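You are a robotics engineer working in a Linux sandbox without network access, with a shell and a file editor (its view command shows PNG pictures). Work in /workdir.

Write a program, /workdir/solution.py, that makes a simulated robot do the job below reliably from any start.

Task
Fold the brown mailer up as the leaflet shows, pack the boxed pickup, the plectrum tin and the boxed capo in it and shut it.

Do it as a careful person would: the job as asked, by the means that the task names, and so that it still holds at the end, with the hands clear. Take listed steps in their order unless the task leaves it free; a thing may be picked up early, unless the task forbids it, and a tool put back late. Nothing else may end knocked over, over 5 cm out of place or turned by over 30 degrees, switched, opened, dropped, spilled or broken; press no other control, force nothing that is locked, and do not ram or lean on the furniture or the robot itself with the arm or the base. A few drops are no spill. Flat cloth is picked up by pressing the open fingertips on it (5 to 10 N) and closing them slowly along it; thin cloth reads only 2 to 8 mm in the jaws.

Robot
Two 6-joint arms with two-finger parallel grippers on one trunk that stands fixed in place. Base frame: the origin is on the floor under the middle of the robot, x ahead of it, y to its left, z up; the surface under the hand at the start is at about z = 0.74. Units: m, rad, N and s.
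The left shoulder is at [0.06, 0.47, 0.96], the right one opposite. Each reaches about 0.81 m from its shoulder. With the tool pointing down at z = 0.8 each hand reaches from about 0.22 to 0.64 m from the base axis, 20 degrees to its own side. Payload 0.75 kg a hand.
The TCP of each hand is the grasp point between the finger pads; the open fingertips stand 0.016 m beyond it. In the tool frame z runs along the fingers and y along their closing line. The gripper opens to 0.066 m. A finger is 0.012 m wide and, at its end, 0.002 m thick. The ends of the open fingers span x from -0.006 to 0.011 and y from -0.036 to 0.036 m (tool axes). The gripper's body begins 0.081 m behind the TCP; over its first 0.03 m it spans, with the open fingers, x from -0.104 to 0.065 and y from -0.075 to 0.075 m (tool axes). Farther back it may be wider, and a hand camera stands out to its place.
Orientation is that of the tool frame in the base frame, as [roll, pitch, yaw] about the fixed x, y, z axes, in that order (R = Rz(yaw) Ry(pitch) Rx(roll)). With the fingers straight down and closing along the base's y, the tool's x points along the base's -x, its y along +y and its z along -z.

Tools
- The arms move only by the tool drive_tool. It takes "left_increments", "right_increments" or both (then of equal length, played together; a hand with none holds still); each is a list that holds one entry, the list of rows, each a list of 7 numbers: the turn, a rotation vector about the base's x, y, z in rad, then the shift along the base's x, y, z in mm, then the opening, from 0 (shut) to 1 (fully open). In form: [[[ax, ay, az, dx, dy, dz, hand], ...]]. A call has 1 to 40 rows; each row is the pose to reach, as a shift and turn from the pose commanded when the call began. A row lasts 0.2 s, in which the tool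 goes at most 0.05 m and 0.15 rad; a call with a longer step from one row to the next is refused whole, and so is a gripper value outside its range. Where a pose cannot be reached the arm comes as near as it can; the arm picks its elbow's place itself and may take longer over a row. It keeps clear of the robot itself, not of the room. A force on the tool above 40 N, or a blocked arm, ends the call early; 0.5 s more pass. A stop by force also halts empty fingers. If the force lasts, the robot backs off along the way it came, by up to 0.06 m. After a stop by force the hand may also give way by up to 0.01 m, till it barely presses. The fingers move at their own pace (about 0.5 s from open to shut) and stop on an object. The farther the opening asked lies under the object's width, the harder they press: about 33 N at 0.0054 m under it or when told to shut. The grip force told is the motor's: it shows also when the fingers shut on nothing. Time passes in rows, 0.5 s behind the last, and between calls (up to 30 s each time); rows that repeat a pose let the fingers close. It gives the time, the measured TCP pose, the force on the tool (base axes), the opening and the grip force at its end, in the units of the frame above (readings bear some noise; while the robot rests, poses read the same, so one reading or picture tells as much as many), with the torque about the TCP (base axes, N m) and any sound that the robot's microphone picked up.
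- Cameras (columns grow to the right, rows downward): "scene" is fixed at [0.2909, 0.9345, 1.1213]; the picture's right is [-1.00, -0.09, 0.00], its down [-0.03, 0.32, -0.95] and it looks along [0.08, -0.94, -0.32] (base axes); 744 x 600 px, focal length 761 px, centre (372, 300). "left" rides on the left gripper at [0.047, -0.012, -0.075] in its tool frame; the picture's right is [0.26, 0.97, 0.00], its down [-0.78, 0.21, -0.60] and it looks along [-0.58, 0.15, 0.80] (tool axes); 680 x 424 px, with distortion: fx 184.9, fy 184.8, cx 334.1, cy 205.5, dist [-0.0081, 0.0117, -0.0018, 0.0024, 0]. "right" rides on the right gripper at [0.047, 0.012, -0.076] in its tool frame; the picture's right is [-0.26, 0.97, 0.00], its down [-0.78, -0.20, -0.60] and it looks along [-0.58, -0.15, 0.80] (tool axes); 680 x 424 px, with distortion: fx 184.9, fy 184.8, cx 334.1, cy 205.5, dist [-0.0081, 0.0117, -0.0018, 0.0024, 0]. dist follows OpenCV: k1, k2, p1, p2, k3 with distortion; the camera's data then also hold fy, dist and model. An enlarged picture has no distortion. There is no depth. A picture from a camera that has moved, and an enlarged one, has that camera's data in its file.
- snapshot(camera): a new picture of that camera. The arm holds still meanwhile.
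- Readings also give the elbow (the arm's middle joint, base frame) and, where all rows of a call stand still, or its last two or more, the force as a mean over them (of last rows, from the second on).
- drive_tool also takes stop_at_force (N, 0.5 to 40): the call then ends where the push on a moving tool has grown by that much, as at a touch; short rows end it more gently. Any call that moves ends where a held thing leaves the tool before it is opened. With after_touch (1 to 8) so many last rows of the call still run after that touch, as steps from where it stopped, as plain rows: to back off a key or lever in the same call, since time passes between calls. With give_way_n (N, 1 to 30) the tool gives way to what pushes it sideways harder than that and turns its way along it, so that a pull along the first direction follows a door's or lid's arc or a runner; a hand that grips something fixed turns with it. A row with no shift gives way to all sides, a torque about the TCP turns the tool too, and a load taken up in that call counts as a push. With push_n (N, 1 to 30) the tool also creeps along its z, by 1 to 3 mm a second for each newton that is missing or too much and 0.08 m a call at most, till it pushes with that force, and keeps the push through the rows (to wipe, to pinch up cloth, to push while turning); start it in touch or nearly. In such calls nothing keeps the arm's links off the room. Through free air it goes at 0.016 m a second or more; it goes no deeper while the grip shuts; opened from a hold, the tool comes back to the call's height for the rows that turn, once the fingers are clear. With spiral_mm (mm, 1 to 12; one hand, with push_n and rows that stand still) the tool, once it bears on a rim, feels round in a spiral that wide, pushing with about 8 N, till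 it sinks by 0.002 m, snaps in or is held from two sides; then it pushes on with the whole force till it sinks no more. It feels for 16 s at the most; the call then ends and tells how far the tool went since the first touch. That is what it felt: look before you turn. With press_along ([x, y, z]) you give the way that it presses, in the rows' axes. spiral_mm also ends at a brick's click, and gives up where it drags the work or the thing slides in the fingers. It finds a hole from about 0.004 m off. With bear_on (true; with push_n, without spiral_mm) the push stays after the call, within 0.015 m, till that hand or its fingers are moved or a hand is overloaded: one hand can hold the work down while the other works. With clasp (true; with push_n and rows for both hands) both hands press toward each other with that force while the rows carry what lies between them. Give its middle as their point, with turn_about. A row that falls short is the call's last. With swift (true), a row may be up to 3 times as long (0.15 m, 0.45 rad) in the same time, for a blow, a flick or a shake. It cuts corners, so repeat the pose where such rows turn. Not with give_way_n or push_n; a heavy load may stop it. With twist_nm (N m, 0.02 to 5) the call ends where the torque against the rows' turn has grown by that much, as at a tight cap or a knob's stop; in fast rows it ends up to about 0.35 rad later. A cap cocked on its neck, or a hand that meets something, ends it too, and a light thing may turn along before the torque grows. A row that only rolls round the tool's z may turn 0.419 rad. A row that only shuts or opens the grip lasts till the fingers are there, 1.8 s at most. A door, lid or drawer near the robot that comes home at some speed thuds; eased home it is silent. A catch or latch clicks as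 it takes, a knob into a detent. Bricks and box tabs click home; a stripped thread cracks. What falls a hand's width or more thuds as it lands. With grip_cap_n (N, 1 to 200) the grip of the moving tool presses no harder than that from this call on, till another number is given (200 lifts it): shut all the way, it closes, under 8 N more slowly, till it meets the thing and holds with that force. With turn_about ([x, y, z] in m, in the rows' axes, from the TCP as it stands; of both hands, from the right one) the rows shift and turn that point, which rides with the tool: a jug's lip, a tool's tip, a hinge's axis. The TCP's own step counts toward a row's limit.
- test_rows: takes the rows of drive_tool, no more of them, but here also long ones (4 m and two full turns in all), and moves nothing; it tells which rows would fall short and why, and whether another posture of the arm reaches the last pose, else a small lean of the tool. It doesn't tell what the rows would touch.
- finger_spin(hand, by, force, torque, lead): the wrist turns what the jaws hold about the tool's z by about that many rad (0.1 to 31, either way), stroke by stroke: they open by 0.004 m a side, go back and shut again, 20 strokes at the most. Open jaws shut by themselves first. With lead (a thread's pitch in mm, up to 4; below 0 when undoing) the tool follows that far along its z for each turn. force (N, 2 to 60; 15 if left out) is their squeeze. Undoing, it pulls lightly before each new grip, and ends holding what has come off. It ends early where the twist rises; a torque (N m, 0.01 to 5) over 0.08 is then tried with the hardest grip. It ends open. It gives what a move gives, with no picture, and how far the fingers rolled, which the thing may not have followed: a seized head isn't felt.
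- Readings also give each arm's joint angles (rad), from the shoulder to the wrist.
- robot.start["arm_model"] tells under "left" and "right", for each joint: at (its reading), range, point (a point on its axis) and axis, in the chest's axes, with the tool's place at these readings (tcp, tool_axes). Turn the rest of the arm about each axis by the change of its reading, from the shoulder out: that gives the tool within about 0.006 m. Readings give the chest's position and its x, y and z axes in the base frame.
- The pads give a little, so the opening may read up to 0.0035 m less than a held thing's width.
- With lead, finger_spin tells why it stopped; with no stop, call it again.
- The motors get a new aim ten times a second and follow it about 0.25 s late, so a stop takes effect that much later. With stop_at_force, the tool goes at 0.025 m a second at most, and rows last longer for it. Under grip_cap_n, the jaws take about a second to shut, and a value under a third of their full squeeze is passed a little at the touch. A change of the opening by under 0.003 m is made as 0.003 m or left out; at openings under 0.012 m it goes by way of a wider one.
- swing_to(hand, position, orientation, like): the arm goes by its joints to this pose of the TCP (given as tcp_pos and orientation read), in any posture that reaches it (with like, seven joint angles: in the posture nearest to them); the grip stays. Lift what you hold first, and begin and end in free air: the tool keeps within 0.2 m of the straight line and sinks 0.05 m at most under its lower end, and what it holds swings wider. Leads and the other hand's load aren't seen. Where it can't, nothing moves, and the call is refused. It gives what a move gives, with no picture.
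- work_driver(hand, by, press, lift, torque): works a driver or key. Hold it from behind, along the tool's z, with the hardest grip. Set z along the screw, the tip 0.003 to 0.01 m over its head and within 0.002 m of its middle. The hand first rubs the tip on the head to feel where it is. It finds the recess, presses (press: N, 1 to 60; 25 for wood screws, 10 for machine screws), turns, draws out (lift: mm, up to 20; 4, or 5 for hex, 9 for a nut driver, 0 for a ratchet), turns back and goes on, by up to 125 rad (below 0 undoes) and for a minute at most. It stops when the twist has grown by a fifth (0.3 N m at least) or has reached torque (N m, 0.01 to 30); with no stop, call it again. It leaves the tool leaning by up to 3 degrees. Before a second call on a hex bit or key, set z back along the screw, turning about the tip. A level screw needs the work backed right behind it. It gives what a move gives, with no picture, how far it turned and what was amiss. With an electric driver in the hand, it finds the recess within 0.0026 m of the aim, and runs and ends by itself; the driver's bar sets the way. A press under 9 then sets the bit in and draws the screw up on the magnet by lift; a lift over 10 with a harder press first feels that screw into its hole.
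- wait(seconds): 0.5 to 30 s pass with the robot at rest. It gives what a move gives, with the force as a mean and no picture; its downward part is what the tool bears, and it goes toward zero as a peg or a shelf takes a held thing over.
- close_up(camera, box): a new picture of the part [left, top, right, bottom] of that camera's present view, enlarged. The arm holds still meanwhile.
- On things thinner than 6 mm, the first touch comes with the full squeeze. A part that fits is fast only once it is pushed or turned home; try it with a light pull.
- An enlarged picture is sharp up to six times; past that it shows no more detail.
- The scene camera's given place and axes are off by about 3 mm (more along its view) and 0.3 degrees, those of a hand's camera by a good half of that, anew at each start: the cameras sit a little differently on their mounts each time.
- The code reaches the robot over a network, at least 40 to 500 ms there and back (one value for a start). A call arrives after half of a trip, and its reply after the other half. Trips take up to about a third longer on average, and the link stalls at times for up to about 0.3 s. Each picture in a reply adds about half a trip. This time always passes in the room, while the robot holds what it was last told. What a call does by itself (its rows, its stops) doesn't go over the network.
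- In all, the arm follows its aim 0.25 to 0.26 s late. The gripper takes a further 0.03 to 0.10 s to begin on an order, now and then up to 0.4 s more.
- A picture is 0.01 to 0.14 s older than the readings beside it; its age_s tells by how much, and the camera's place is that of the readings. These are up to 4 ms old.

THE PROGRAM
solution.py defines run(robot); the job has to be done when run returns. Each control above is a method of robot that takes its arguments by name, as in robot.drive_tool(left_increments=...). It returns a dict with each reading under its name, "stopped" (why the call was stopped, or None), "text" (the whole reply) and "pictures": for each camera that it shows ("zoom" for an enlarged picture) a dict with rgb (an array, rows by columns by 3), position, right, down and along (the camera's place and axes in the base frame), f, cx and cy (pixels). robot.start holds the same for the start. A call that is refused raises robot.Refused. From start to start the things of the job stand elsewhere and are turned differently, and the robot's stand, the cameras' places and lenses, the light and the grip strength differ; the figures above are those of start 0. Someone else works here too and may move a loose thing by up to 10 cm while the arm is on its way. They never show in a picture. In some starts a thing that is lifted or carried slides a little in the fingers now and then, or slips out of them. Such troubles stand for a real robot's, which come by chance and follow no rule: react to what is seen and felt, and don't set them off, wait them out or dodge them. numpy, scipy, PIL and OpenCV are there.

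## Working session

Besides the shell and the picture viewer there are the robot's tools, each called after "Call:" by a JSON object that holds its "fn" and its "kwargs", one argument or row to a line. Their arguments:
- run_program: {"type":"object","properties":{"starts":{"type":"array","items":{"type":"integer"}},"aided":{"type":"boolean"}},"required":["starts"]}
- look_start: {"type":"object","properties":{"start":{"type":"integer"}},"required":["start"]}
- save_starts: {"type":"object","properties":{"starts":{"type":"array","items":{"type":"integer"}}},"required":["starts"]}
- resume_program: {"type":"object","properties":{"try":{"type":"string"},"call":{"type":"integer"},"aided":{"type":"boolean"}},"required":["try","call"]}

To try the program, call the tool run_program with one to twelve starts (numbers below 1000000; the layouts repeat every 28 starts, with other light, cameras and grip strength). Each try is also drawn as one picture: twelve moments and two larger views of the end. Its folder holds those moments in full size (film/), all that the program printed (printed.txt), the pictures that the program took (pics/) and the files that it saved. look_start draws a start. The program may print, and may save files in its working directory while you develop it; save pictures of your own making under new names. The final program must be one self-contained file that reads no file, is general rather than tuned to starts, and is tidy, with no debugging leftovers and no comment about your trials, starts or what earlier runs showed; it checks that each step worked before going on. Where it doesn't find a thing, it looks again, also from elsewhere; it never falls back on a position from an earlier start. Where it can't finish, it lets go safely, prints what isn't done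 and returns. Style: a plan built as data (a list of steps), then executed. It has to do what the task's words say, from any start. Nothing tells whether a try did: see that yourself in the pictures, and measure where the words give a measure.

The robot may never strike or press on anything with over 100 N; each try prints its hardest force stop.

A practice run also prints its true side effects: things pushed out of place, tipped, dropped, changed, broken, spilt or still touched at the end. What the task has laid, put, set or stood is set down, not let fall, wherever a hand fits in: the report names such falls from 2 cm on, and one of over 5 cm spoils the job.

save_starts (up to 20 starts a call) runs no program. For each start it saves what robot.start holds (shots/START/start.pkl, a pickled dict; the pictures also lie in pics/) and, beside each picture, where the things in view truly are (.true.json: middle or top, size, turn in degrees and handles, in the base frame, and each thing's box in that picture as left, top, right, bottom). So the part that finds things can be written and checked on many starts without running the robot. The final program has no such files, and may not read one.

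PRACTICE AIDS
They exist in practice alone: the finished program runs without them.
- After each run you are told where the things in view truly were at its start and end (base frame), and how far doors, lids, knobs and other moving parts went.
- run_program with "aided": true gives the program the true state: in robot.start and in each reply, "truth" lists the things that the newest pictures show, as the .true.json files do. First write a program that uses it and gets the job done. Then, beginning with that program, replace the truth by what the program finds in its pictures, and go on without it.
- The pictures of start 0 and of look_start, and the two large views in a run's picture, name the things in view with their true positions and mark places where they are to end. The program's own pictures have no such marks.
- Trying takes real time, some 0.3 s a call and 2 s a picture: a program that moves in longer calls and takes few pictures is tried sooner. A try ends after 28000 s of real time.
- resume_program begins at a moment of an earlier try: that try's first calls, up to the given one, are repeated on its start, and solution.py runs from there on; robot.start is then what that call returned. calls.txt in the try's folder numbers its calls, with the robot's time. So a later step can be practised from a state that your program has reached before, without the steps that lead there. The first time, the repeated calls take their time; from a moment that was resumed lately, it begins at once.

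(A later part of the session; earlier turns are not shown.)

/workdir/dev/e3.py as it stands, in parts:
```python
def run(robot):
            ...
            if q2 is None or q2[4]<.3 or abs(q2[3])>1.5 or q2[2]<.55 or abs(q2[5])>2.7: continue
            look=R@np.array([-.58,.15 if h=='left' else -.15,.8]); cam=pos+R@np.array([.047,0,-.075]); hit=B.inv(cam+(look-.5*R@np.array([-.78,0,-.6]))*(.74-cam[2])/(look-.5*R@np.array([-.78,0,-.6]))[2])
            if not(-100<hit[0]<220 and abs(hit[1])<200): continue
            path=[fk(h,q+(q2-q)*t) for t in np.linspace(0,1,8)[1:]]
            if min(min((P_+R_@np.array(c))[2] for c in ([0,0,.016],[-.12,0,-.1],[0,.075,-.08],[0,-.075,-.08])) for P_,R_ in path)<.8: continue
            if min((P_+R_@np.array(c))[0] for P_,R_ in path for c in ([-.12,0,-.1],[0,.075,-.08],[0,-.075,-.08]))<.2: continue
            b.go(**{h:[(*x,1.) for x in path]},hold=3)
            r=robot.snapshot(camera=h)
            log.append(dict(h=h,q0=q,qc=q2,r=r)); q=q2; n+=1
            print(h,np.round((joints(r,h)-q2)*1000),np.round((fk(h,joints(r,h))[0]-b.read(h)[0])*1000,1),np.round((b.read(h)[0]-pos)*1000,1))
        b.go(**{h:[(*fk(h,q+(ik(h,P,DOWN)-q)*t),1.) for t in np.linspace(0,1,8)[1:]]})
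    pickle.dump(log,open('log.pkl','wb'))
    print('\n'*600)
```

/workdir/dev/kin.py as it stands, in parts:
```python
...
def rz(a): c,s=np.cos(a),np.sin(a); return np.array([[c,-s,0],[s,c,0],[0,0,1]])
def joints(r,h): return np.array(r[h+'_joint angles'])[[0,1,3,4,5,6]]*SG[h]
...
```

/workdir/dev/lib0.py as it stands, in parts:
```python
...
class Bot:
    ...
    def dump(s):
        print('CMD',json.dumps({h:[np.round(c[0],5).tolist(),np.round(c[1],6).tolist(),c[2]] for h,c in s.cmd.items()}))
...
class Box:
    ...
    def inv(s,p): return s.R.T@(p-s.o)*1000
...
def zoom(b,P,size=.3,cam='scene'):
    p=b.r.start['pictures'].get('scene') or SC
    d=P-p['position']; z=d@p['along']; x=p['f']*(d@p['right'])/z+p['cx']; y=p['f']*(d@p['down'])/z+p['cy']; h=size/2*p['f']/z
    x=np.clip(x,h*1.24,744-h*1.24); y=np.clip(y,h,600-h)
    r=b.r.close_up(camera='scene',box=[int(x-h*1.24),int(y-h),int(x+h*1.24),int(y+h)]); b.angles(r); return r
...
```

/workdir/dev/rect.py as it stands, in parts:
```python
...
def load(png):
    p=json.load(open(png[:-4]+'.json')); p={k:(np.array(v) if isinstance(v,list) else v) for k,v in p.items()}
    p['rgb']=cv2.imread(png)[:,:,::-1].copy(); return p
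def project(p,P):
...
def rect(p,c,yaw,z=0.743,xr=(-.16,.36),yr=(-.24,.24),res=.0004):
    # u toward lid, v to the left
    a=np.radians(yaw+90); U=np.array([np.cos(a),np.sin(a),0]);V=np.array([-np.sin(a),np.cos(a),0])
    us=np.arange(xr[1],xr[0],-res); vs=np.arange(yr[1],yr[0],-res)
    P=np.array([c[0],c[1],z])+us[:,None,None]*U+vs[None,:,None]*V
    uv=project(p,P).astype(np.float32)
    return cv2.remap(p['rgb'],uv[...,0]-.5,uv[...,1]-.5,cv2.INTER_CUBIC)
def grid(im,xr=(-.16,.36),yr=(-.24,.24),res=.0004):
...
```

Call:
{"fn": "run_program", "kwargs": {
  "starts": [11],
  "aided": true
}}

```text
start 11: the program crashed; ended at 13 s after 17 calls; force stops 0; side effects: none; picture: runs/006_start11/film.png
truly, at the start (base frame, m): brown mailer middle [0.338, 0.235, 0.741], turned -77.0 degrees; boxed pickup middle [0.418, -0.142, 0.758], turned 57.0 degrees; brown mailer inside top [0.342, 0.236, 0.743], turned -77.0 degrees; plectrum tin middle [0.484, -0.191, 0.756], turned 48.0 degrees; boxed capo middle [0.547, -0.237, 0.756], turned 59.0 degrees; brown mailer right outer wall middle [0.368, 0.105, 0.741], turned to 0.0 degrees (shut 90.0, open 0.0); brown mailer right back ear middle [0.459, 0.138, 0.741], turned to 0.0 degrees (shut 90.0, open 0.0); brown mailer right wall top middle [0.377, 0.067, 0.741], turned to 0.0 degrees (shut 90.0, open 0.0); brown mailer back wall middle [0.433, 0.257, 0.741], turned to -0.0 degrees (shut 90.0, open 0.0); brown mailer right inner wall middle [0.386, 0.03, 0.741], turned to 0.0 degrees (shut 90.0, open 0.0); brown mailer right front ear middle [0.273, 0.094, 0.741], turned to -0.0 degrees (shut 90.0, open 0.0); brown mailer front wall middle [0.244, 0.213, 0.741], turned to 0.0 degrees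 (shut 90.0, open 0.0); brown mailer right lid wing middle [0.552, 0.168, 0.741], turned to 0.0 degrees (shut 90.0, open 0.0); brown mailer lid middle [0.526, 0.279, 0.741], turned to -0.0 degrees (shut 90.0, open 0.0); order board middle [0.481, -0.188, 0.744], turned 54.0 degrees; brown mailer left back ear middle [0.404, 0.376, 0.741], turned to 0.0 degrees (shut 90.0, open 0.0)
truly, at the end (base frame, m): brown mailer middle [0.338, 0.235, 0.741], turned -77.0 degrees; boxed pickup middle [0.418, -0.142, 0.758], turned 57.0 degrees; brown mailer inside top [0.342, 0.236, 0.743], turned -77.0 degrees; plectrum tin middle [0.484, -0.191, 0.756], turned 48.0 degrees; boxed capo middle [0.547, -0.237, 0.756], turned 59.0 degrees; brown mailer left back ear middle [0.404, 0.376, 0.741], turned to 0.0 degrees (shut 90.0, open 0.0); brown mailer left outer wall middle [0.308, 0.366, 0.741], turned to 0.0 degrees (shut 90.0, open 0.0); brown mailer back wall middle [0.433, 0.257, 0.741], turned to -0.0 degrees (shut 90.0, open 0.0); brown mailer left wall top middle [0.299, 0.404, 0.741], turned to 0.0 degrees (shut 90.0, open 0.0); brown mailer left lid wing middle [0.5, 0.39, 0.741], turned to 0.0 degrees (shut 90.0, open 0.0); brown mailer left inner wall middle [0.29, 0.441, 0.741], turned to 0.0 degrees (shut 90.0, open 0.0); brown mailer lid middle [0.526, 0.279, 0.741], turned to -0.0 degrees (shut 90.0, open 0.0); brown mailer left front ear middle [0.217, 0.333, 0.741], turned to -0.0 degrees (shut 90.0, open 0.0); brown mailer front wall middle [0.244, 0.213, 0.741], turned to 0.0 degrees (shut 90.0, open 0.0); brown mailer right back ear middle [0.459, 0.138, 0.741], turned to 0.0 degrees (shut 90.0, open 0.0); brown mailer tuck flap middle [0.615, 0.3, 0.741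], turned to -0.0 degrees (shut 90.0, open 0.0)
truly, parts that move: brown mailer right outer wall turns from 90 (shut) to 0 (open) degrees: 0 at the start, 0 to 0 on the way, 0 at the end; brown mailer right back ear turns from 90 (shut) to 0 (open) degrees: 0 at the start, 0 to 0 on the way, 0 at the end; brown mailer right wall top turns from 90 (shut) to 0 (open) degrees: 0 at the start, 0 to 0 on the way, 0 at the end; brown mailer back wall turns from 90 (shut) to 0 (open) degrees: -0 at the start, -0 to -0 on the way, -0 at the end; brown mailer right inner wall turns from 90 (shut) to 0 (open) degrees: 0 at the start, 0 to 0 on the way, 0 at the end; brown mailer right front ear turns from 90 (shut) to 0 (open) degrees: -0 at the start, -0 to -0 on the way, -0 at the end; brown mailer front wall turns from 90 (shut) to 0 (open) degrees: 0 at the start, 0 to 0 on the way, 0 at the end; brown mailer right lid wing turns from 90 (shut) to 0 (open) degrees: 0 at the start, 0 to 0 on the way, 0 at the end
    M[0.338, 0.235, 0.741] y-77.0 t0 ROW=0 RBE=0 RWT=0 BW=-0 RIW=0 RFE=-0 FW=0 RLW=0 L=-0 LBE=0
    M[0.338, 0.235, 0.741] y-77.0 t0 ROW=0 RBE=0 RWT=0 BW=-0 RIW=0 RFE=-0 FW=0 RLW=0 L=-0 LBE=0
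    M[0.338, 0.235, 0.741] y-77.0 t0 ROW=0 RBE=0 RWT=0 BW=-0 RIW=0 RFE=-0 FW=0 RLW=0 L=-0 LBE=0
    M[0.338, 0.235, 0.741] y-77.0 t0 ROW=0 RBE=0 RWT=0 BW=-0 RIW=0 RFE=-0 FW=0 RLW=0 L=-0 LBE=0
    M[0.338, 0.235, 0.741] y-77.0 t0 ROW=0 RBE=0 RWT=0 BW=-0 RIW=0 RFE=-0 FW=0 RLW=0 L=-0 LBE=0
    M[0.338, 0.235, 0.741] y-77.0 t0 ROW=0 RBE=0 RWT=0 BW=-0 RIW=0 RFE=-0 FW=0 RLW=0 L=-0 LBE=0
    M[0.338, 0.235, 0.741] y-77.0 t0 ROW=0 RBE=0 RWT=0 BW=-0 RIW=0 RFE=-0 FW=0 RLW=0 L=-0 LBE=0
    M[0.338, 0.235, 0.741] y-77.0 t0 ROW=0 RBE=0 RWT=0 BW=-0 RIW=0 RFE=-0 FW=0 RLW=0 L=-0 LBE=0
    M[0.338, 0.235, 0.741] y-77.0 t0 ROW=0 RBE=0 RWT=0 BW=-0 RIW=0 RFE=-0 FW=0 RLW=0 L=-0 LBE=0
    M[0.338, 0.235, 0.741] y-77.0 t0 ROW=0 RBE=0 RWT=0 BW=-0 RIW=0 RFE=-0 FW=0 RLW=0 L=-0 LBE=0
    M[0.338, 0.235, 0.741] y-77.0 t0 ROW=0 RBE=0 RWT=0 BW=-0 RIW=0 RFE=-0 FW=0 RLW=0 L=-0 LBE=0
    M[0.338, 0.235, 0.741] y-77.0 t0 ROW=0 RBE=0 RWT=0 BW=-0 RIW=0 RFE=-0 FW=0 RLW=0 L=-0 LBE=0
es: [-0.007, -0.279, 0.0, 1.567, 0.012, 1.819, -0.005]
right_elbow: [0.0351, -0.4699, 1.2651]
chest position: [-0.0001, -0.0001, 0.9601]
chest axes: [[1.0, 0.0, 0.0], [0.0, 1.0, 0.0], [0.0, 0.0, 1.0]]
Traceback (most recent call last):
  File "solution.py", line 130, in run
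    print(h,np.round((joints(r,h)-q2)*1000),np.round((fk(h,joints(r,h))[0]-b.read(h)[0])*1000,1),np.round((b.read(h)[0]-pos)*1000,1))
                      ~~~~~~^^^^^
  File "solution.py", line 82, in joints
    def joints(r,h): return np.array(r[h+'_joint angles'])[[0,1,3,4,5,6]]*SG[h]
                                     ~^^^^^^^^^^^^^^^^^^^
KeyError: 'left_joint angles'
```

```bash
cd /workdir; sed -i 's/joints(r,h)/joints(b.last,h)/g; s/qc=q2,r=r/qc=q2,r=r,last=b.last/' dev/e3.py; sed -i '/for u in (-80,30/,/zoom(b/d' dev/e3.py;  cat dev/lib0.py dev/kin.py dev/e3.py | sed "s/print('\\\\n'\*600)/print(' '*1800)/" > solution.py
```

```text
(no output)
```

Call:
{"fn": "run_program", "kwargs": {
  "starts": [11]
}}

```text
start 11: the program crashed; ended at 0 s after 0 calls; force stops 0; side effects: none; picture: runs/007_start11/film.png
truly, at the start (base frame, m): brown mailer middle [0.338, 0.235, 0.741], turned -77.0 degrees; boxed pickup middle [0.418, -0.142, 0.758], turned 57.0 degrees; brown mailer inside top [0.342, 0.236, 0.743], turned -77.0 degrees; plectrum tin middle [0.484, -0.191, 0.756], turned 48.0 degrees; boxed capo middle [0.547, -0.237, 0.756], turned 59.0 degrees; brown mailer right outer wall middle [0.368, 0.105, 0.741], turned to 0.0 degrees (shut 90.0, open 0.0); brown mailer right back ear middle [0.459, 0.138, 0.741], turned to 0.0 degrees (shut 90.0, open 0.0); brown mailer right wall top middle [0.377, 0.067, 0.741], turned to 0.0 degrees (shut 90.0, open 0.0); brown mailer back wall middle [0.433, 0.257, 0.741], turned to -0.0 degrees (shut 90.0, open 0.0); brown mailer right inner wall middle [0.386, 0.03, 0.741], turned to 0.0 degrees (shut 90.0, open 0.0); brown mailer right front ear middle [0.273, 0.094, 0.741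], turned to -0.0 degrees (shut 90.0, open 0.0); brown mailer front wall middle [0.244, 0.213, 0.741], turned to 0.0 degrees (shut 90.0, open 0.0); brown mailer right lid wing middle [0.552, 0.168, 0.741], turned to 0.0 degrees (shut 90.0, open 0.0); brown mailer lid middle [0.526, 0.279, 0.741], turned to -0.0 degrees (shut 90.0, open 0.0); order board middle [0.481, -0.188, 0.744], turned 54.0 degrees; brown mailer left back ear middle [0.404, 0.376, 0.741], turned to 0.0 degrees (shut 90.0, open 0.0)
truly, at the end (base frame, m): brown mailer middle [0.338, 0.235, 0.741], turned -77.0 degrees; boxed pickup middle [0.418, -0.142, 0.758], turned 57.0 degrees; brown mailer inside top [0.342, 0.236, 0.743], turned -77.0 degrees; plectrum tin middle [0.484, -0.191, 0.756], turned 48.0 degrees; boxed capo middle [0.547, -0.237, 0.756], turned 59.0 degrees; brown mailer right outer wall middle [0.368, 0.105, 0.741], turned to 0.0 degrees (shut 90.0, open 0.0); brown mailer right back ear middle [0.459, 0.138, 0.741], turned to 0.0 degrees (shut 90.0, open 0.0); brown mailer right wall top middle [0.377, 0.067, 0.741], turned to 0.0 degrees (shut 90.0, open 0.0); brown mailer back wall middle [0.433, 0.257, 0.741], turned to -0.0 degrees (shut 90.0, open 0.0); brown mailer right inner wall middle [0.386, 0.03, 0.741], turned to 0.0 degrees (shut 90.0, open 0.0); brown mailer right front ear middle [0.273, 0.094, 0.741], turned to -0.0 degrees (shut 90.0, open 0.0); brown mailer front wall middle [0.244, 0.213, 0.741], turned to 0.0 degrees (shut 90.0, open 0.0); brown mailer right lid wing middle [0.552, 0.168, 0.741], turned to 0.0 degrees (shut 90.0, open 0.0); brown mailer lid middle [0.526, 0.279, 0.741], turned to -0.0 degrees (shut 90.0, open 0.0); order board middle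 [0.481, -0.188, 0.744], turned 54.0 degrees; brown mailer left back ear middle [0.404, 0.376, 0.741], turned to 0.0 degrees (shut 90.0, open 0.0)
truly, parts that move: brown mailer right outer wall turns from 90 (shut) to 0 (open) degrees: 0 at the start, 0 to 0 on the way, 0 at the end; brown mailer right back ear turns from 90 (shut) to 0 (open) degrees: 0 at the start, 0 to 0 on the way, 0 at the end; brown mailer right wall top turns from 90 (shut) to 0 (open) degrees: 0 at the start, 0 to 0 on the way, 0 at the end; brown mailer back wall turns from 90 (shut) to 0 (open) degrees: -0 at the start, -0 to -0 on the way, -0 at the end; brown mailer right inner wall turns from 90 (shut) to 0 (open) degrees: 0 at the start, 0 to 0 on the way, 0 at the end; brown mailer right front ear turns from 90 (shut) to 0 (open) degrees: -0 at the start, -0 to -0 on the way, -0 at the end; brown mailer front wall turns from 90 (shut) to 0 (open) degrees: 0 at the start, 0 to 0 on the way, 0 at the end; brown mailer right lid wing turns from 90 (shut) to 0 (open) degrees: 0 at the start, 0 to 0 on the way, 0 at the end
Traceback (most recent call last):
  File "solution.py", line 103, in run
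    b=Bot(robot); B=getbox(robot.start); log=[]
                    ~~~~~~^^^^^^^^^^^^^
  File "solution.py", line 64, in getbox
    m=[t for t in r['truth'] if t['name']=='brown mailer'][0]; return Box(m['centre'],m['yaw'])
                  ~^^^^^^^^^
KeyError: 'truth'
```

Call:
{"fn": "run_program", "kwargs": {
  "starts": [11],
  "aided": true
}}

```text
start 11: the program ran to its end; ended at 242 s after 97 calls; force stops 0; side effects: none; picture: runs/008_start11/film.png
truly, at the start (base frame, m): brown mailer middle [0.338, 0.235, 0.741], turned -77.0 degrees; boxed pickup middle [0.418, -0.142, 0.758], turned 57.0 degrees; brown mailer inside top [0.342, 0.236, 0.743], turned -77.0 degrees; plectrum tin middle [0.484, -0.191, 0.756], turned 48.0 degrees; boxed capo middle [0.547, -0.237, 0.756], turned 59.0 degrees; brown mailer right outer wall middle [0.368, 0.105, 0.741], turned to 0.0 degrees (shut 90.0, open 0.0); brown mailer right back ear middle [0.459, 0.138, 0.741], turned to 0.0 degrees (shut 90.0, open 0.0); brown mailer right wall top middle [0.377, 0.067, 0.741], turned to 0.0 degrees (shut 90.0, open 0.0); brown mailer back wall middle [0.433, 0.257, 0.741], turned to -0.0 degrees (shut 90.0, open 0.0); brown mailer right inner wall middle [0.386, 0.03, 0.741], turned to 0.0 degrees (shut 90.0, open 0.0); brown mailer right front ear middle [0.273, 0.094, 0.741], turned to -0.0 degrees (shut 90.0, open 0.0); brown mailer front wall middle [0.244, 0.213, 0.741], turned to 0.0 degrees (shut 90.0, open 0.0); brown mailer right lid wing middle [0.552, 0.168, 0.741], turned to 0.0 degrees (shut 90.0, open 0.0); brown mailer lid middle [0.526, 0.279, 0.741], turned to -0.0 degrees (shut 90.0, open 0.0); order board middle [0.481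, -0.188, 0.744], turned 54.0 degrees; brown mailer left back ear middle [0.404, 0.376, 0.741], turned to 0.0 degrees (shut 90.0, open 0.0)
truly, at the end (base frame, m): brown mailer middle [0.338, 0.235, 0.741], turned -77.0 degrees; boxed pickup middle [0.418, -0.142, 0.758], turned 57.0 degrees; brown mailer inside top [0.342, 0.236, 0.743], turned -77.0 degrees; plectrum tin middle [0.484, -0.191, 0.756], turned 48.0 degrees; boxed capo middle [0.547, -0.237, 0.756], turned 59.0 degrees; brown mailer right inner wall middle [0.386, 0.03, 0.741], turned to 0.0 degrees (shut 90.0, open 0.0); brown mailer right wall top middle [0.377, 0.067, 0.741], turned to 0.0 degrees (shut 90.0, open 0.0); brown mailer right outer wall middle [0.368, 0.105, 0.741], turned to 0.0 degrees (shut 90.0, open 0.0); brown mailer right front ear middle [0.273, 0.094, 0.741], turned to -0.0 degrees (shut 90.0, open 0.0); order board middle [0.481, -0.188, 0.744], turned 54.0 degrees; brown mailer right back ear middle [0.459, 0.138, 0.741], turned to 0.0 degrees (shut 90.0, open 0.0); brown mailer front wall middle [0.244, 0.213, 0.741], turned to 0.0 degrees (shut 90.0, open 0.0); brown mailer right lid wing middle [0.552, 0.168, 0.741], turned to 0.0 degrees (shut 90.0, open 0.0); brown mailer back wall middle [0.433, 0.257, 0.741], turned to -0.0 degrees (shut 90.0, open 0.0); brown mailer left inner wall middle [0.29, 0.441, 0.741], turned to 0.0 degrees (shut 90.0, open 0.0); brown mailer left wall top middle [0.299, 0.404, 0.741], turned to 0.0 degrees (shut 90.0, open 0.0)
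truly, parts that move: brown mailer right outer wall turns from 90 (shut) to 0 (open) degrees: 0 at the start, 0 to 0 on the way, 0 at the end; brown mailer right back ear turns from 90 (shut) to 0 (open) degrees: 0 at the start, 0 to 0 on the way, 0 at the end; brown mailer right wall top turns from 90 (shut) to 0 (open) degrees: 0 at the start, 0 to 0 on the way, 0 at the end; brown mailer back wall turns from 90 (shut) to 0 (open) degrees: -0 at the start, -0 to -0 on the way, -0 at the end; brown mailer right inner wall turns from 90 (shut) to 0 (open) degrees: 0 at the start, 0 to 0 on the way, 0 at the end; brown mailer right front ear turns from 90 (shut) to 0 (open) degrees: -0 at the start, -0 to -0 on the way, -0 at the end; brown mailer front wall turns from 90 (shut) to 0 (open) degrees: 0 at the start, 0 to 0 on the way, 0 at the end; brown mailer right lid wing turns from 90 (shut) to 0 (open) degrees: 0 at the start, 0 to 0 on the way, 0 at the end
-2.   -5.8 -12.6]
right [ 1. 33. 27. -2. -9.  1.] [-0.1  0.5 -0.6] [ -4.2  -6.  -29.4]
right [ 2.  8. 10. -1. -2. -8.] [0.4 0.4 0.1] [-3.  -2.4 -8.7]
right [-2.  9. 20.  4. -0. -5.] [-0.6  0.6 -1.1] [ -0.9  -5.1 -12.9]
right [-2. 42. -1.  2. -2.  2.] [ 0.4  0.2 -1. ] [ -1.4  -3.1 -21.9]
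right [ 2. 40. -2. -5.  5.  4.] [ 0.1  0.  -0.6] [ -4.4  -4.  -24.4]
right [-1. 14.  5.  8.  4. -7.] [ 0.2  0.3 -0.8] [ -2.   -4.1 -10.5]
right [-1.  8. 16.  4. -2.  4.] [0.2 0.3 0.2] [ -1.1  -3.5 -11.3]
right [ 2. 41. -9. -4.  2.  1.] [ 0.4  0.6 -0. ] [ -2.1  -2.4 -19.3]
right [-1. 16.  2.  0.  6. -2.] [ 0.3  0.2 -0.9] [ -1.2  -3.6 -10.3]
right [ 1. 11. 15. -4. -4.  6.] [ 0.6  0.5 -0.4] [ -2.5  -3.5 -11.7]
```

```bash
cd /workdir; grep -E '^(left|right) \[' runs/008*/printed.txt | awk 'NR%2==0'; cat > dev/mos.py <<'E'
import sys,glob; sys.path.insert(0,'dev')
from rect import *
acc=0;W=0
for f in sorted(glob.glob('runs/006_start11/pics/*zoom.png')):
    p=load(f); im=rect(p,[0.338,0.235],-77,xr=(-.14,.33),yr=(-.26,.28),res=.0003).astype(np.float32)
    yy,xx=np.mgrid[:600,:744]; w=(np.minimum(np.minimum(xx,743-xx),np.minimum(yy,599-yy))/300*255).astype(np.uint8)
    p['rgb']=np.dstack([w]*3); w=rect(p,[0.338,0.235],-77,xr=(-.14,.33),yr=(-.26,.28),res=.0003).astype(np.float32)**2
    acc=acc+im*w; W=W+w
im=(acc/(W+1e-3)).astype(np.uint8); cv2.imwrite('dev/mosaic.png',im[:,:,::-1])
cv2.imwrite('dev/r.png',grid(cv2.convertScaleAbs(im,alpha=1.5),xr=(-.14,.33),yr=(-.26,.28),res=.0003)[:,:,::-1])
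E
python3 dev/mos.py
```

```text
left [ 3.  3. 15.  4. -6.  2.] [ 0.3 -0.3 -0.3] [-3.7  4.3 -4.4]
left [ -0.  39. -11.   4.   8.  -2.] [ 0.2 -0.5 -0.4] [ -1.2   1.9 -14.6]
left [-2.  9. 11.  5. -3.  0.] [-0.1 -0.3 -0.6] [-1.6  1.9 -7.2]
left [ 5.  4. 16. -1. -2.  1.] [ 0.1 -0.2 -0.9] [-2.8  5.1 -5. ]
left [-3.  7. 12. -3. -9. -6.] [ 0.2 -0.5 -0.5] [-3.2  0.3 -5.9]
left [ 3.  2. 17. -1. -9.  3.] [ 0.2 -0.8 -0.2] [-3.1  3.6 -4.9]
left [-1. 30.  2.  6.  4.  3.] [-0.1 -0.2 -0.5] [ -3.4   1.4 -13.9]
left [ 1.  9. 11. -1. -1. -2.] [ 0.6  0.3 -0.1] [-3.9  2.4 -8.1]
left [ 1. -0. 18. -1. -4. -6.] [ 0.5 -0.3 -0.2] [-4.2  3.3 -3.7]
left [  0.   8.  17.   4. -11.  -1.] [-0.  -0.4 -0.9] [-3.2  3.2 -6.3]
left [-1. 32. -3.  2. -2.  5.] [ 0.2  0.1 -0.1] [ -2.3   1.4 -11.1]
right [-1. 41.  4.  2. -4. -5.] [-0.4  0.5 -0.4] [ -1.4  -3.3 -26.3]
right [ 2. 10.  9. -6. -2. -5.] [ 0.4  0.4 -0.1] [-2.3 -2.7 -9.6]
right [ 3. 39. -4. -5.  8. -1.] [ 0.2  0.6 -0.5] [ -2.8  -2.8 -21.1]
right [ 1.  6. 20. -3. -7.  1.] [-0.2  0.4 -0.7] [-2.1 -3.5 -9.8]
right [ 0. 10. 12. -2.  3.  1.] [ 0.1  0.6 -0.4] [ -1.8  -4.4 -12.3]
right [-2. 10. 11. 17.  6. -9.] [ 0.2  0.4 -0.2] [ -2.   -5.8 -12.6]
right [ 2.  8. 10. -1. -2. -8.] [0.4 0.4 0.1] [-3.  -2.4 -8.7]
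right [-2. 42. -1.  2. -2.  2.] [ 0.4  0.2 -1. ] [ -1.4  -3.1 -21.9]
right [-1. 14.  5.  8.  4. -7.] [ 0.2  0.3 -0.8] [ -2.   -4.1 -10.5]
right [ 2. 41. -9. -4.  2.  1.] [ 0.4  0.6 -0. ] [ -2.1  -2.4 -19.3]
right [ 1. 11. 15. -4. -4.  6.] [ 0.6  0.5 -0.4] [ -2.5  -3.5 -11.7]
```

View /workdir/dev/r.png

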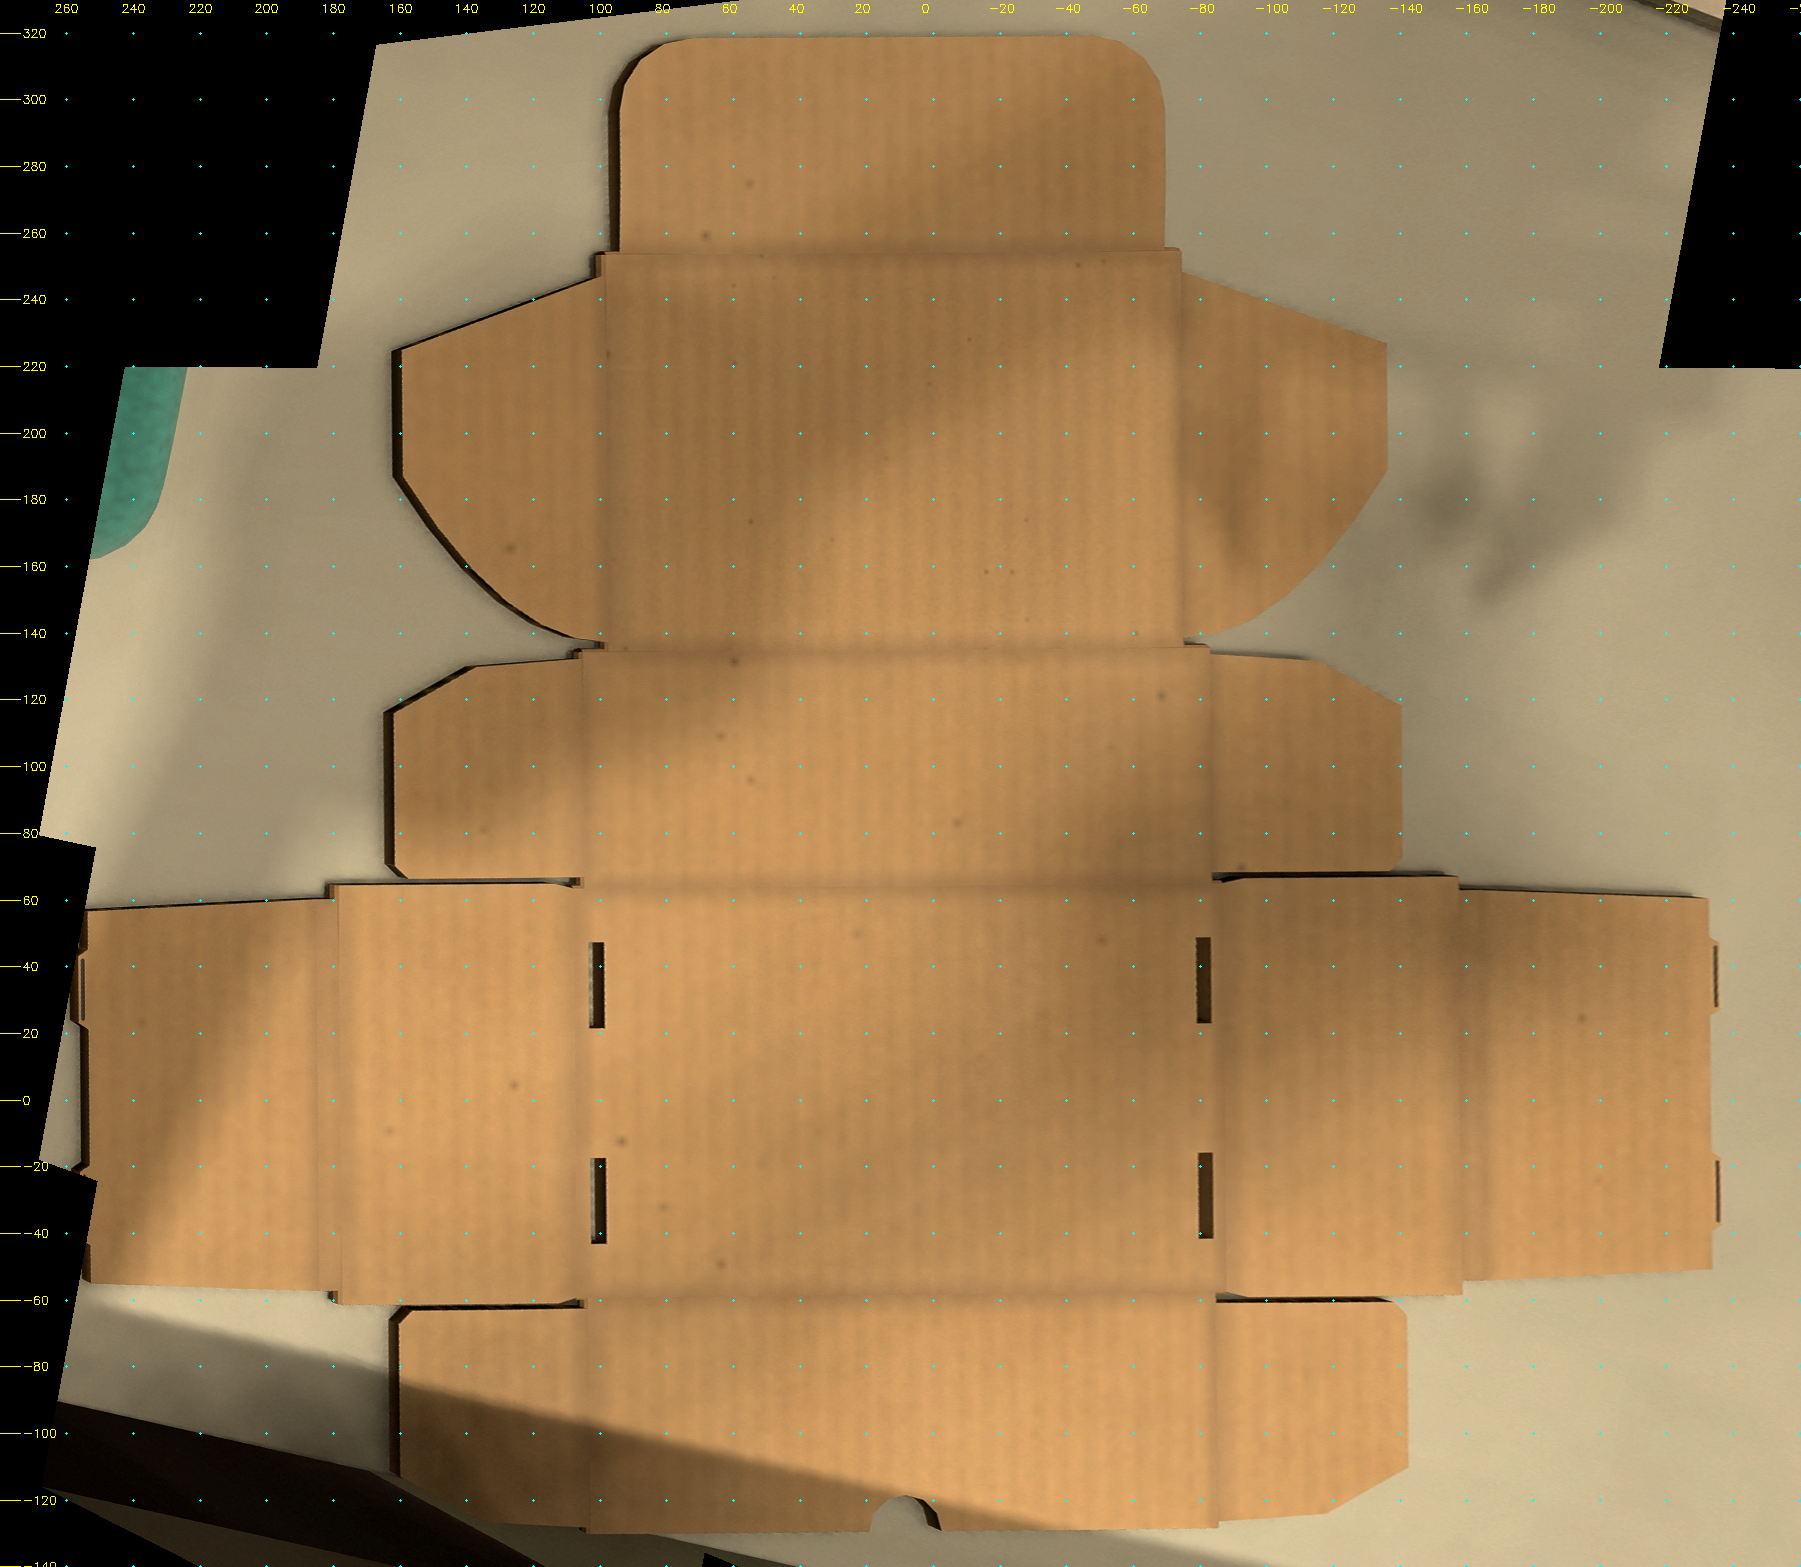

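```bash
cd /workdir
cat > dev/model.py <<'E'
import numpy as np, cv2
from scipy.spatial.transform import Rotation as Rot
TH=2.6
def mirror(P): return [(u,-v) for u,v in P][::-1]
def sym(P): return P+mirror(P)
def flipu(P): return [(-u,v) for u,v in P][::-1]
EAR=[(65,94.8),(130,94.8),(128.2,126),(114.9,151.2),(69,151.2),(65,147)]
# name: parent, hinge point, hinge axis, outline
PANELS={'base':(None,(0,0),(0,0),[(-61.5,-98.2),(61.5,-98.2),(61.5,98.2),(-61.5,98.2)]),
 'front':('base',(-61.5,0),(0,1),sym([(-61.5,94.8),(-132.2,94.8),(-132.2,10.5),(-125,7.5),(-121.7,0.1)])),
 'back':('base',(61.5,0),(0,-1),sym([(132.4,94.8),(61.5,94.8)])),
 'lid':('back',(132.4,0),(0,-1),sym([(252,86.8),(132.4,86.8)])),
 'tuck':('lid',(252,0),(0,-1),sym([(315.9,60),(313,71),(305,79),(294,81.8),(252,81.8)]))}
for side,s in(('left',1),('right',-1)):
    m=(lambda P:P) if s>0 else mirror
    PANELS[side+' front ear']=('front',(0,s*94.8),(s,0),m(flipu(EAR)))
    PANELS[side+' back ear']=('back',(0,s*94.8),(s,0),m(EAR))
    PANELS[side+' wing']=('lid',(0,s*86.8),(s,0),m([(135,86.8),(245,86.8),(223.2,147.7),(185.4,147.7),(170,138),(157,127.5),(143,111),(137,98)]))
    PANELS[side+' outer']=('base',(0,s*98.2),(s,0),m([(-63,98.2),(63,98.2),(63,169.4),(-63,169.4)]))
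    PANELS[side+' top']=(side+' outer',(0,s*169.4),(s,0),m([(-59,169.4),(59,169.4),(59,176.3),(-59,176.3)]))
    PANELS[side+' inner']=(side+' top',(0,s*176.3),(s,0),m([(-59,176.3),(59,176.3),(55.7,243.3),(-55.7,243.3)]))
E
cat > dev/cal.py <<'E'
import sys,pickle; sys.path.insert(0,'dev')
from rect import *; from kin import *; from model import *
from scipy.optimize import least_squares
np.set_printoptions(precision=1,suppress=True,linewidth=200)
# flat outline samples
M=np.zeros((5200,5200),np.uint8)
for n,(_,_,_,P) in PANELS.items(): cv2.fillPoly(M,[np.int32((np.array(P)+[160,260])*10)],255)
M=cv2.morphologyEx(M,cv2.MORPH_CLOSE,np.ones((45,45),np.uint8))
C=max(cv2.findContours(M,cv2.RETR_EXTERNAL,cv2.CHAIN_APPROX_NONE)[0],key=len)[:,0]/10-[160,260]
Tn=np.roll(C,-8,0)-np.roll(C,8,0); Tn/=np.linalg.norm(Tn,axis=1)[:,None]; C=C[::30];Tn=Tn[::30]
N=np.stack([Tn[:,1],-Tn[:,0]],1)
if M[int((C[5,1]+N[5,1]+260)*10),int((C[5,0]+N[5,0]+160)*10)]: N=-N
def moved(p,x,piv):
    R=Rot.from_rotvec(x[:3]).as_matrix(); q=dict(p)
    for k in('right','down','along'): q[k]=R@p[k]
    q['position']=piv+R@(p['position']-piv)+x[3:]; return q
def fit(p,c,yaw,piv,dbg=None):
    Rb=rz(np.radians(yaw+90)); W=lambda P,z:np.c_[P/1000,np.full(len(P),z)]@Rb.T+[c[0],c[1],.74]
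    im=cv2.GaussianBlur(p['rgb'].astype(np.float32),(0,0),.8); S=im.sum(2)+10
    ch=(im[...,0]-im[...,2])/S; x=np.zeros(6)
    for r in(25,20,12,8,5,3,3):
        q=moved(p,x,piv); a=project(q,W(C,.0026)); t=project(q,W(C+Tn,.0026))-a; n=np.stack([t[:,1],-t[:,0]],1); n/=np.linalg.norm(n,axis=1)[:,None]+1e-9
        n*=np.sign(((project(q,W(C+N,.0026))-a)*n).sum(1))[:,None]
        low=((project(q,W(C,0))-a)*n).sum(1)>0; P=W(C,.0026); P[low,2]-=.0013; a=project(q,P)
        ss=np.arange(-r-3,r+3.01,.5); pts=(a[:,None]+n[:,None]*ss[None,:,None]-.5).astype(np.float32)
        v=cv2.remap(ch,pts[...,0],pts[...,1],1); br=cv2.remap(S,pts[...,0],pts[...,1],1)
        g=v[:,:-6]-v[:,6:]; ok=(br[:,:-6]>130)&(br[:,6:]>130); g=g*ok
        k=g.argmax(1); d=ss[3:-3][k]; good=(g.max(1)>.05)&((P-q['position'])@q['along']>.02)&(np.abs(d)<r)
        tg=a+n*d[:,None]
        f=lambda x:np.r_[((project(moved(p,x,piv),P[good])-tg[good])*n[good]).sum(1),x[:3]/.1,x[3:]/.02]
        s=least_squares(f,x,loss='cauchy',f_scale=max(r/6,.6),x_scale=[1,1,1,.2,.2,.2]); x=s.x
    cov=np.linalg.inv(s.jac.T@s.jac)
    if dbg is not None:
        o=p['rgb'].copy()
        for u in project(moved(p,x,piv),P[good]): cv2.circle(o,(int(u[0]),int(u[1])),1,(0,255,0),-1)
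        dbg.append(o)
    return x,good.sum(),np.median(np.abs(s.fun)),np.sqrt(np.diag(cov))
if __name__=='__main__':
    log=pickle.load(open(sys.argv[1]+'/log.pkl','rb')); dbg=[]; out=[]
    for e in log:
        h=e['h']; p=e['r']['pictures'][h]; l=e['last']; R=Rot.from_euler('xyz',l[h+'_orientation']).as_matrix(); piv=np.array(l[h+'_tcp_pos'])+R[:,2]*.016
        m=[t for t in e['r']['truth'] if t['name']=='brown mailer'][0]
        x,n,md,sd=fit(p,m['centre'],m['yaw'],piv,dbg)
        print(h[0],'rot',np.degrees(x[:3]),'tool',np.degrees(R.T@x[:3]),'tip',x[3:]*1000,'tool',R.T@x[3:]*1000,n,round(md,2),round(sd[3:].max()*1000,1))
        out.append(dict(h=h,q=joints(l,h),q0=e['q0'],qc=e['qc'],x=x,n=n,sd=sd,md=md,R=R,piv=piv))
    pickle.dump(out,open(sys.argv[1]+'/cal.pkl','wb'))
    dbg=dbg[::5][:9]
    cv2.imwrite('dev/m.png',np.vstack([np.hstack(dbg[i:i+3]) for i in range(0,9,3)])[:,:,::-1])
E
python3 dev/cal.py runs/008_start11
```

```text
l rot [-2.6  1.3  4.2] tool [ 0.1 -1.9 -4.8] tip [ 0.4 -2.7 -3.3] tool [-2.3  0.9  3.5] 343 0.03 0.2
l rot [-3.   1.6  4. ] tool [-0.5 -3.8 -3.6] tip [-4.9 -5.3 -3.6] tool [-7.1 -0.5  3.9] 228 0.48 0.7
l rot [-2.2  3.   2.3] tool [-3.3  2.7 -0.8] tip [-6.  10.7 -2.2] tool [-8.4  6.5  6.6] 347 0.49 0.5
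l rot [-3.3  2.   3.1] tool [-1.7  3.8 -2.7] tip [-3.8  6.2 -4.3] tool [-4.8  4.5  5.3] 232 0.03 0.5
l rot [-1.7  2.2  3.9] tool [-1.8  2.5 -3.7] tip [-1.4 16.9 -6.4] tool [-4.8 15.2  8.5] 303 0.4 0.7
l rot [-3.2  2.5  1.8] tool [ 3.6  2.6 -0.4] tip [1.3 3.6 0.2] tool [-1.1  3.6 -0.8] 491 0.48 0.3
l rot [-2.6  1.6  3.9] tool [ 2.1  1.8 -4.2] tip [ 3.3  0.6 -3.7] tool [-3.4 -0.1  3.6] 304 0.03 0.5
l rot [-2.5  2.4  3.5] tool [ 2.1 -2.3 -3.7] tip [-1.5 -3.1 -3.7] tool [-3.2 -1.5  3.5] 282 0.01 0.9
l rot [-2.5  2.3  3.4] tool [-1.9  2.  -3.9] tip [ 0.2 15.6 -7.4] tool [-10.3  11.3   8. ] 296 0.02 0.8
l rot [-3.   2.2  3.4] tool [-3.9 -2.8 -1.6] tip [-11.6   5.4  -9.4] tool [-11.    4.2  10.7] 202 0.04 1.4
l rot [-2.5  1.7  4.1] tool [-1.5 -2.6 -4.1] tip [ 6.4 -5.4  5. ] tool [-4.3  8.4 -2.5] 246 0.04 0.8
l rot [-3.3  2.   3.2] tool [-1.1 -4.6 -1.7] tip [-7.8 -4.9 -5.4] tool [-9.   0.4  5.7] 298 0.04 0.4
l rot [-2.   3.   2.8] tool [ 4.2 -0.3 -1.8] tip [-1.2  1.1 -3.9] tool [ 0.5 -0.6  4.2] 168 0.39 0.6
l rot [-3.7  1.1  3.4] tool [ 2.1  3.1 -3.6] tip [ 5.3  4.  -0. ] tool [-5.6 -3.1 -1.7] 325 0.47 0.4
l rot [-2.9  1.4  4.1] tool [-2.   2.  -4.4] tip [-0.1  0.4 -1.2] tool [-0.6 -0.5  0.9] 233 0.39 0.4
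l rot [-3.2  2.1  2.8] tool [ 3.3  1.6 -3.1] tip [ 3.3  4.3 -2.6] tool [-2.7  4.8  2.4] 235 0.04 0.4
l rot [-2.2  2.3  4. ] tool [-1.1  1.7 -4.7] tip [ 0.8  9.6 -3.7] tool [-10.2   1.    1.5] 386 0.48 0.2
l rot [-3.1  2.3  3.4] tool [-1.8  4.2 -2.2] tip [-4.2  6.7 -3.4] tool [-3.8  5.2  5.7] 184 0.05 1.3
l rot [-2.8  1.1  3.5] tool [-0.8 -4.2 -1.7] tip [-10.8  -6.6  -5.1] tool [-12.5  -0.9   5.4] 252 0.43 0.8
l rot [-2.7  2.1  3. ] tool [-3.6 -2.7 -0.2] tip [-6.3 -5.8  5.9] tool [-9.5  4.2 -0. ] 167 0.29 1.3
l rot [-2.8  1.9  3.4] tool [-2.1 -2.8 -3.3] tip [-7.3 -0.3 -1.6] tool [-7.  -2.1  1.8] 160 0.03 0.9
l rot [-2.5  2.1  3.5] tool [ 1.9 -3.7 -2.4] tip [-0.7 -5.8 -1.9] tool [-6.   0.6  1.4] 200 0.03 1.4
r rot [1.2 0.5 1. ] tool [-1.2 -0.9 -0.6] tip [-0.6  1.5  3.3] tool [-3.1  1.4 -1.5] 327 0.04 0.4
r rot [0.  1.7 1. ] tool [ 1.8  0.5 -0.6] tip [-2.9 -1.4 -0.9] tool [-0.8 -3.2  0.5] 194 0.04 0.8
r rot [-0.2  1.   0.3] tool [-1.1 -0.   0. ] tip [-0.7  0.9 -0.5] tool [-0.8  0.7  0.7] 444 0.01 0.3
r rot [1.1 1.1 1.1] tool [ 1.2  1.2 -0.7] tip [-2.6 -0.6  1.1] tool [ 0.6 -2.8 -0.6] 233 0.03 0.7
r rot [-0.9  0.9 -0.7] tool [1.1 0.9 0.4] tip [ 3.6 -4.1 -3.1] tool [-1.  -5.5  2.9] 231 0.01 0.4
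r rot [2.4 3.5 1.3] tool [-1.4  4.1 -1.2] tip [ 3.1 -6.5  1.7] tool [-3.9 -5.5 -3. ] 201 0.42 0.9
r rot [-1.   0.7 -1.3] tool [1.  1.4 0.6] tip [ 3.6 -3.1 -1.5] tool [ 0.5 -4.4  2.3] 210 0.06 1.1
r rot [-0.   1.5  0.6] tool [-1.2 -1.  -0.3] tip [-2.1  0.5 -1.8] tool [-1.7  1.8  1.3] 439 0.02 0.3
r rot [-0.3  0.7 -0. ] tool [-0.5  0.5  0.4] tip [ 2.   0.9 -0.8] tool [-0.4 -1.7  1.6] 361 0.07 0.4
r rot [-0.7  0.8 -0.1] tool [-0.2  1.1  0.2] tip [ 3.  -2.2 -2.2] tool [ 1.7 -3.7  1.6] 286 0.05 0.4
r rot [-0.5  1.4 -0. ] tool [1.2 0.8 0.3] tip [ 1.1 -2.1 -2.2] tool [-1.9 -2.2  1.6] 243 0.02 0.5
r rot [-0.8  0.6 -0.8] tool [0.9 0.8 0.5] tip [ 5.2 -3.1 -3.1] tool [-0.5 -6.   3.3] 306 0.02 0.4
r rot [-0.3  1.4  0.4] tool [-0.6  1.3 -0.1] tip [-0.5 -0.6 -1.4] tool [ 1.1 -0.3  1.1] 272 0.02 0.9
r rot [0.9 0.8 0.9] tool [ 0.2  1.5 -0.3] tip [ 0.  -0.1  1.1] tool [ 0.5  0.4 -0.9] 325 0.03 0.2
r rot [0.4 0.9 1. ] tool [-1.1 -0.9 -0.2] tip [0.4 0.3 0.9] tool [-0.6 -0.7 -0.5] 321 0.02 0.9
r rot [0.6 1.4 0.9] tool [ 0.9 -1.2 -1. ] tip [-5.4  0.3  0.8] tool [-5.1 -2.   0.1] 160 0.03 1.1
r rot [0.9 0.7 0.5] tool [-1.1 -0.5 -0. ] tip [1.2 3.1 2.2] tool [-4.   0.2  0. ] 306 0.03 0.3
r rot [-0.8  1.2 -0.4] tool [-0.4  1.4  0.2] tip [ 1.6 -2.  -2.8] tool [ 2.1 -1.5  2.8] 297 0.01 0.8
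r rot [-0.9  1.5 -0.2] tool [-1.5 -1.  -0.3] tip [-0.1 -3.3 -5.6] tool [-1.6  4.9  3.9] 382 0.07 0.3
r rot [0.8 1.5 0.7] tool [ 1.1 -1.4 -0.4] tip [-3.5  2.6  1. ] tool [-2.7 -3.6  0.4] 192 0.03 1.0
r rot [-0.2  1.6  0.4] tool [1.1 1.3 0.1] tip [ 0.  -2.7 -1.8] tool [-1.5 -2.8  0.9] 190 0.04 0.4
r rot [0.2 1.1 0.8] tool [-1.3 -0.2 -0.4] tip [-1.6  1.2  0.6] tool [-1.3  1.6 -0.2] 383 0.01 0.3
```

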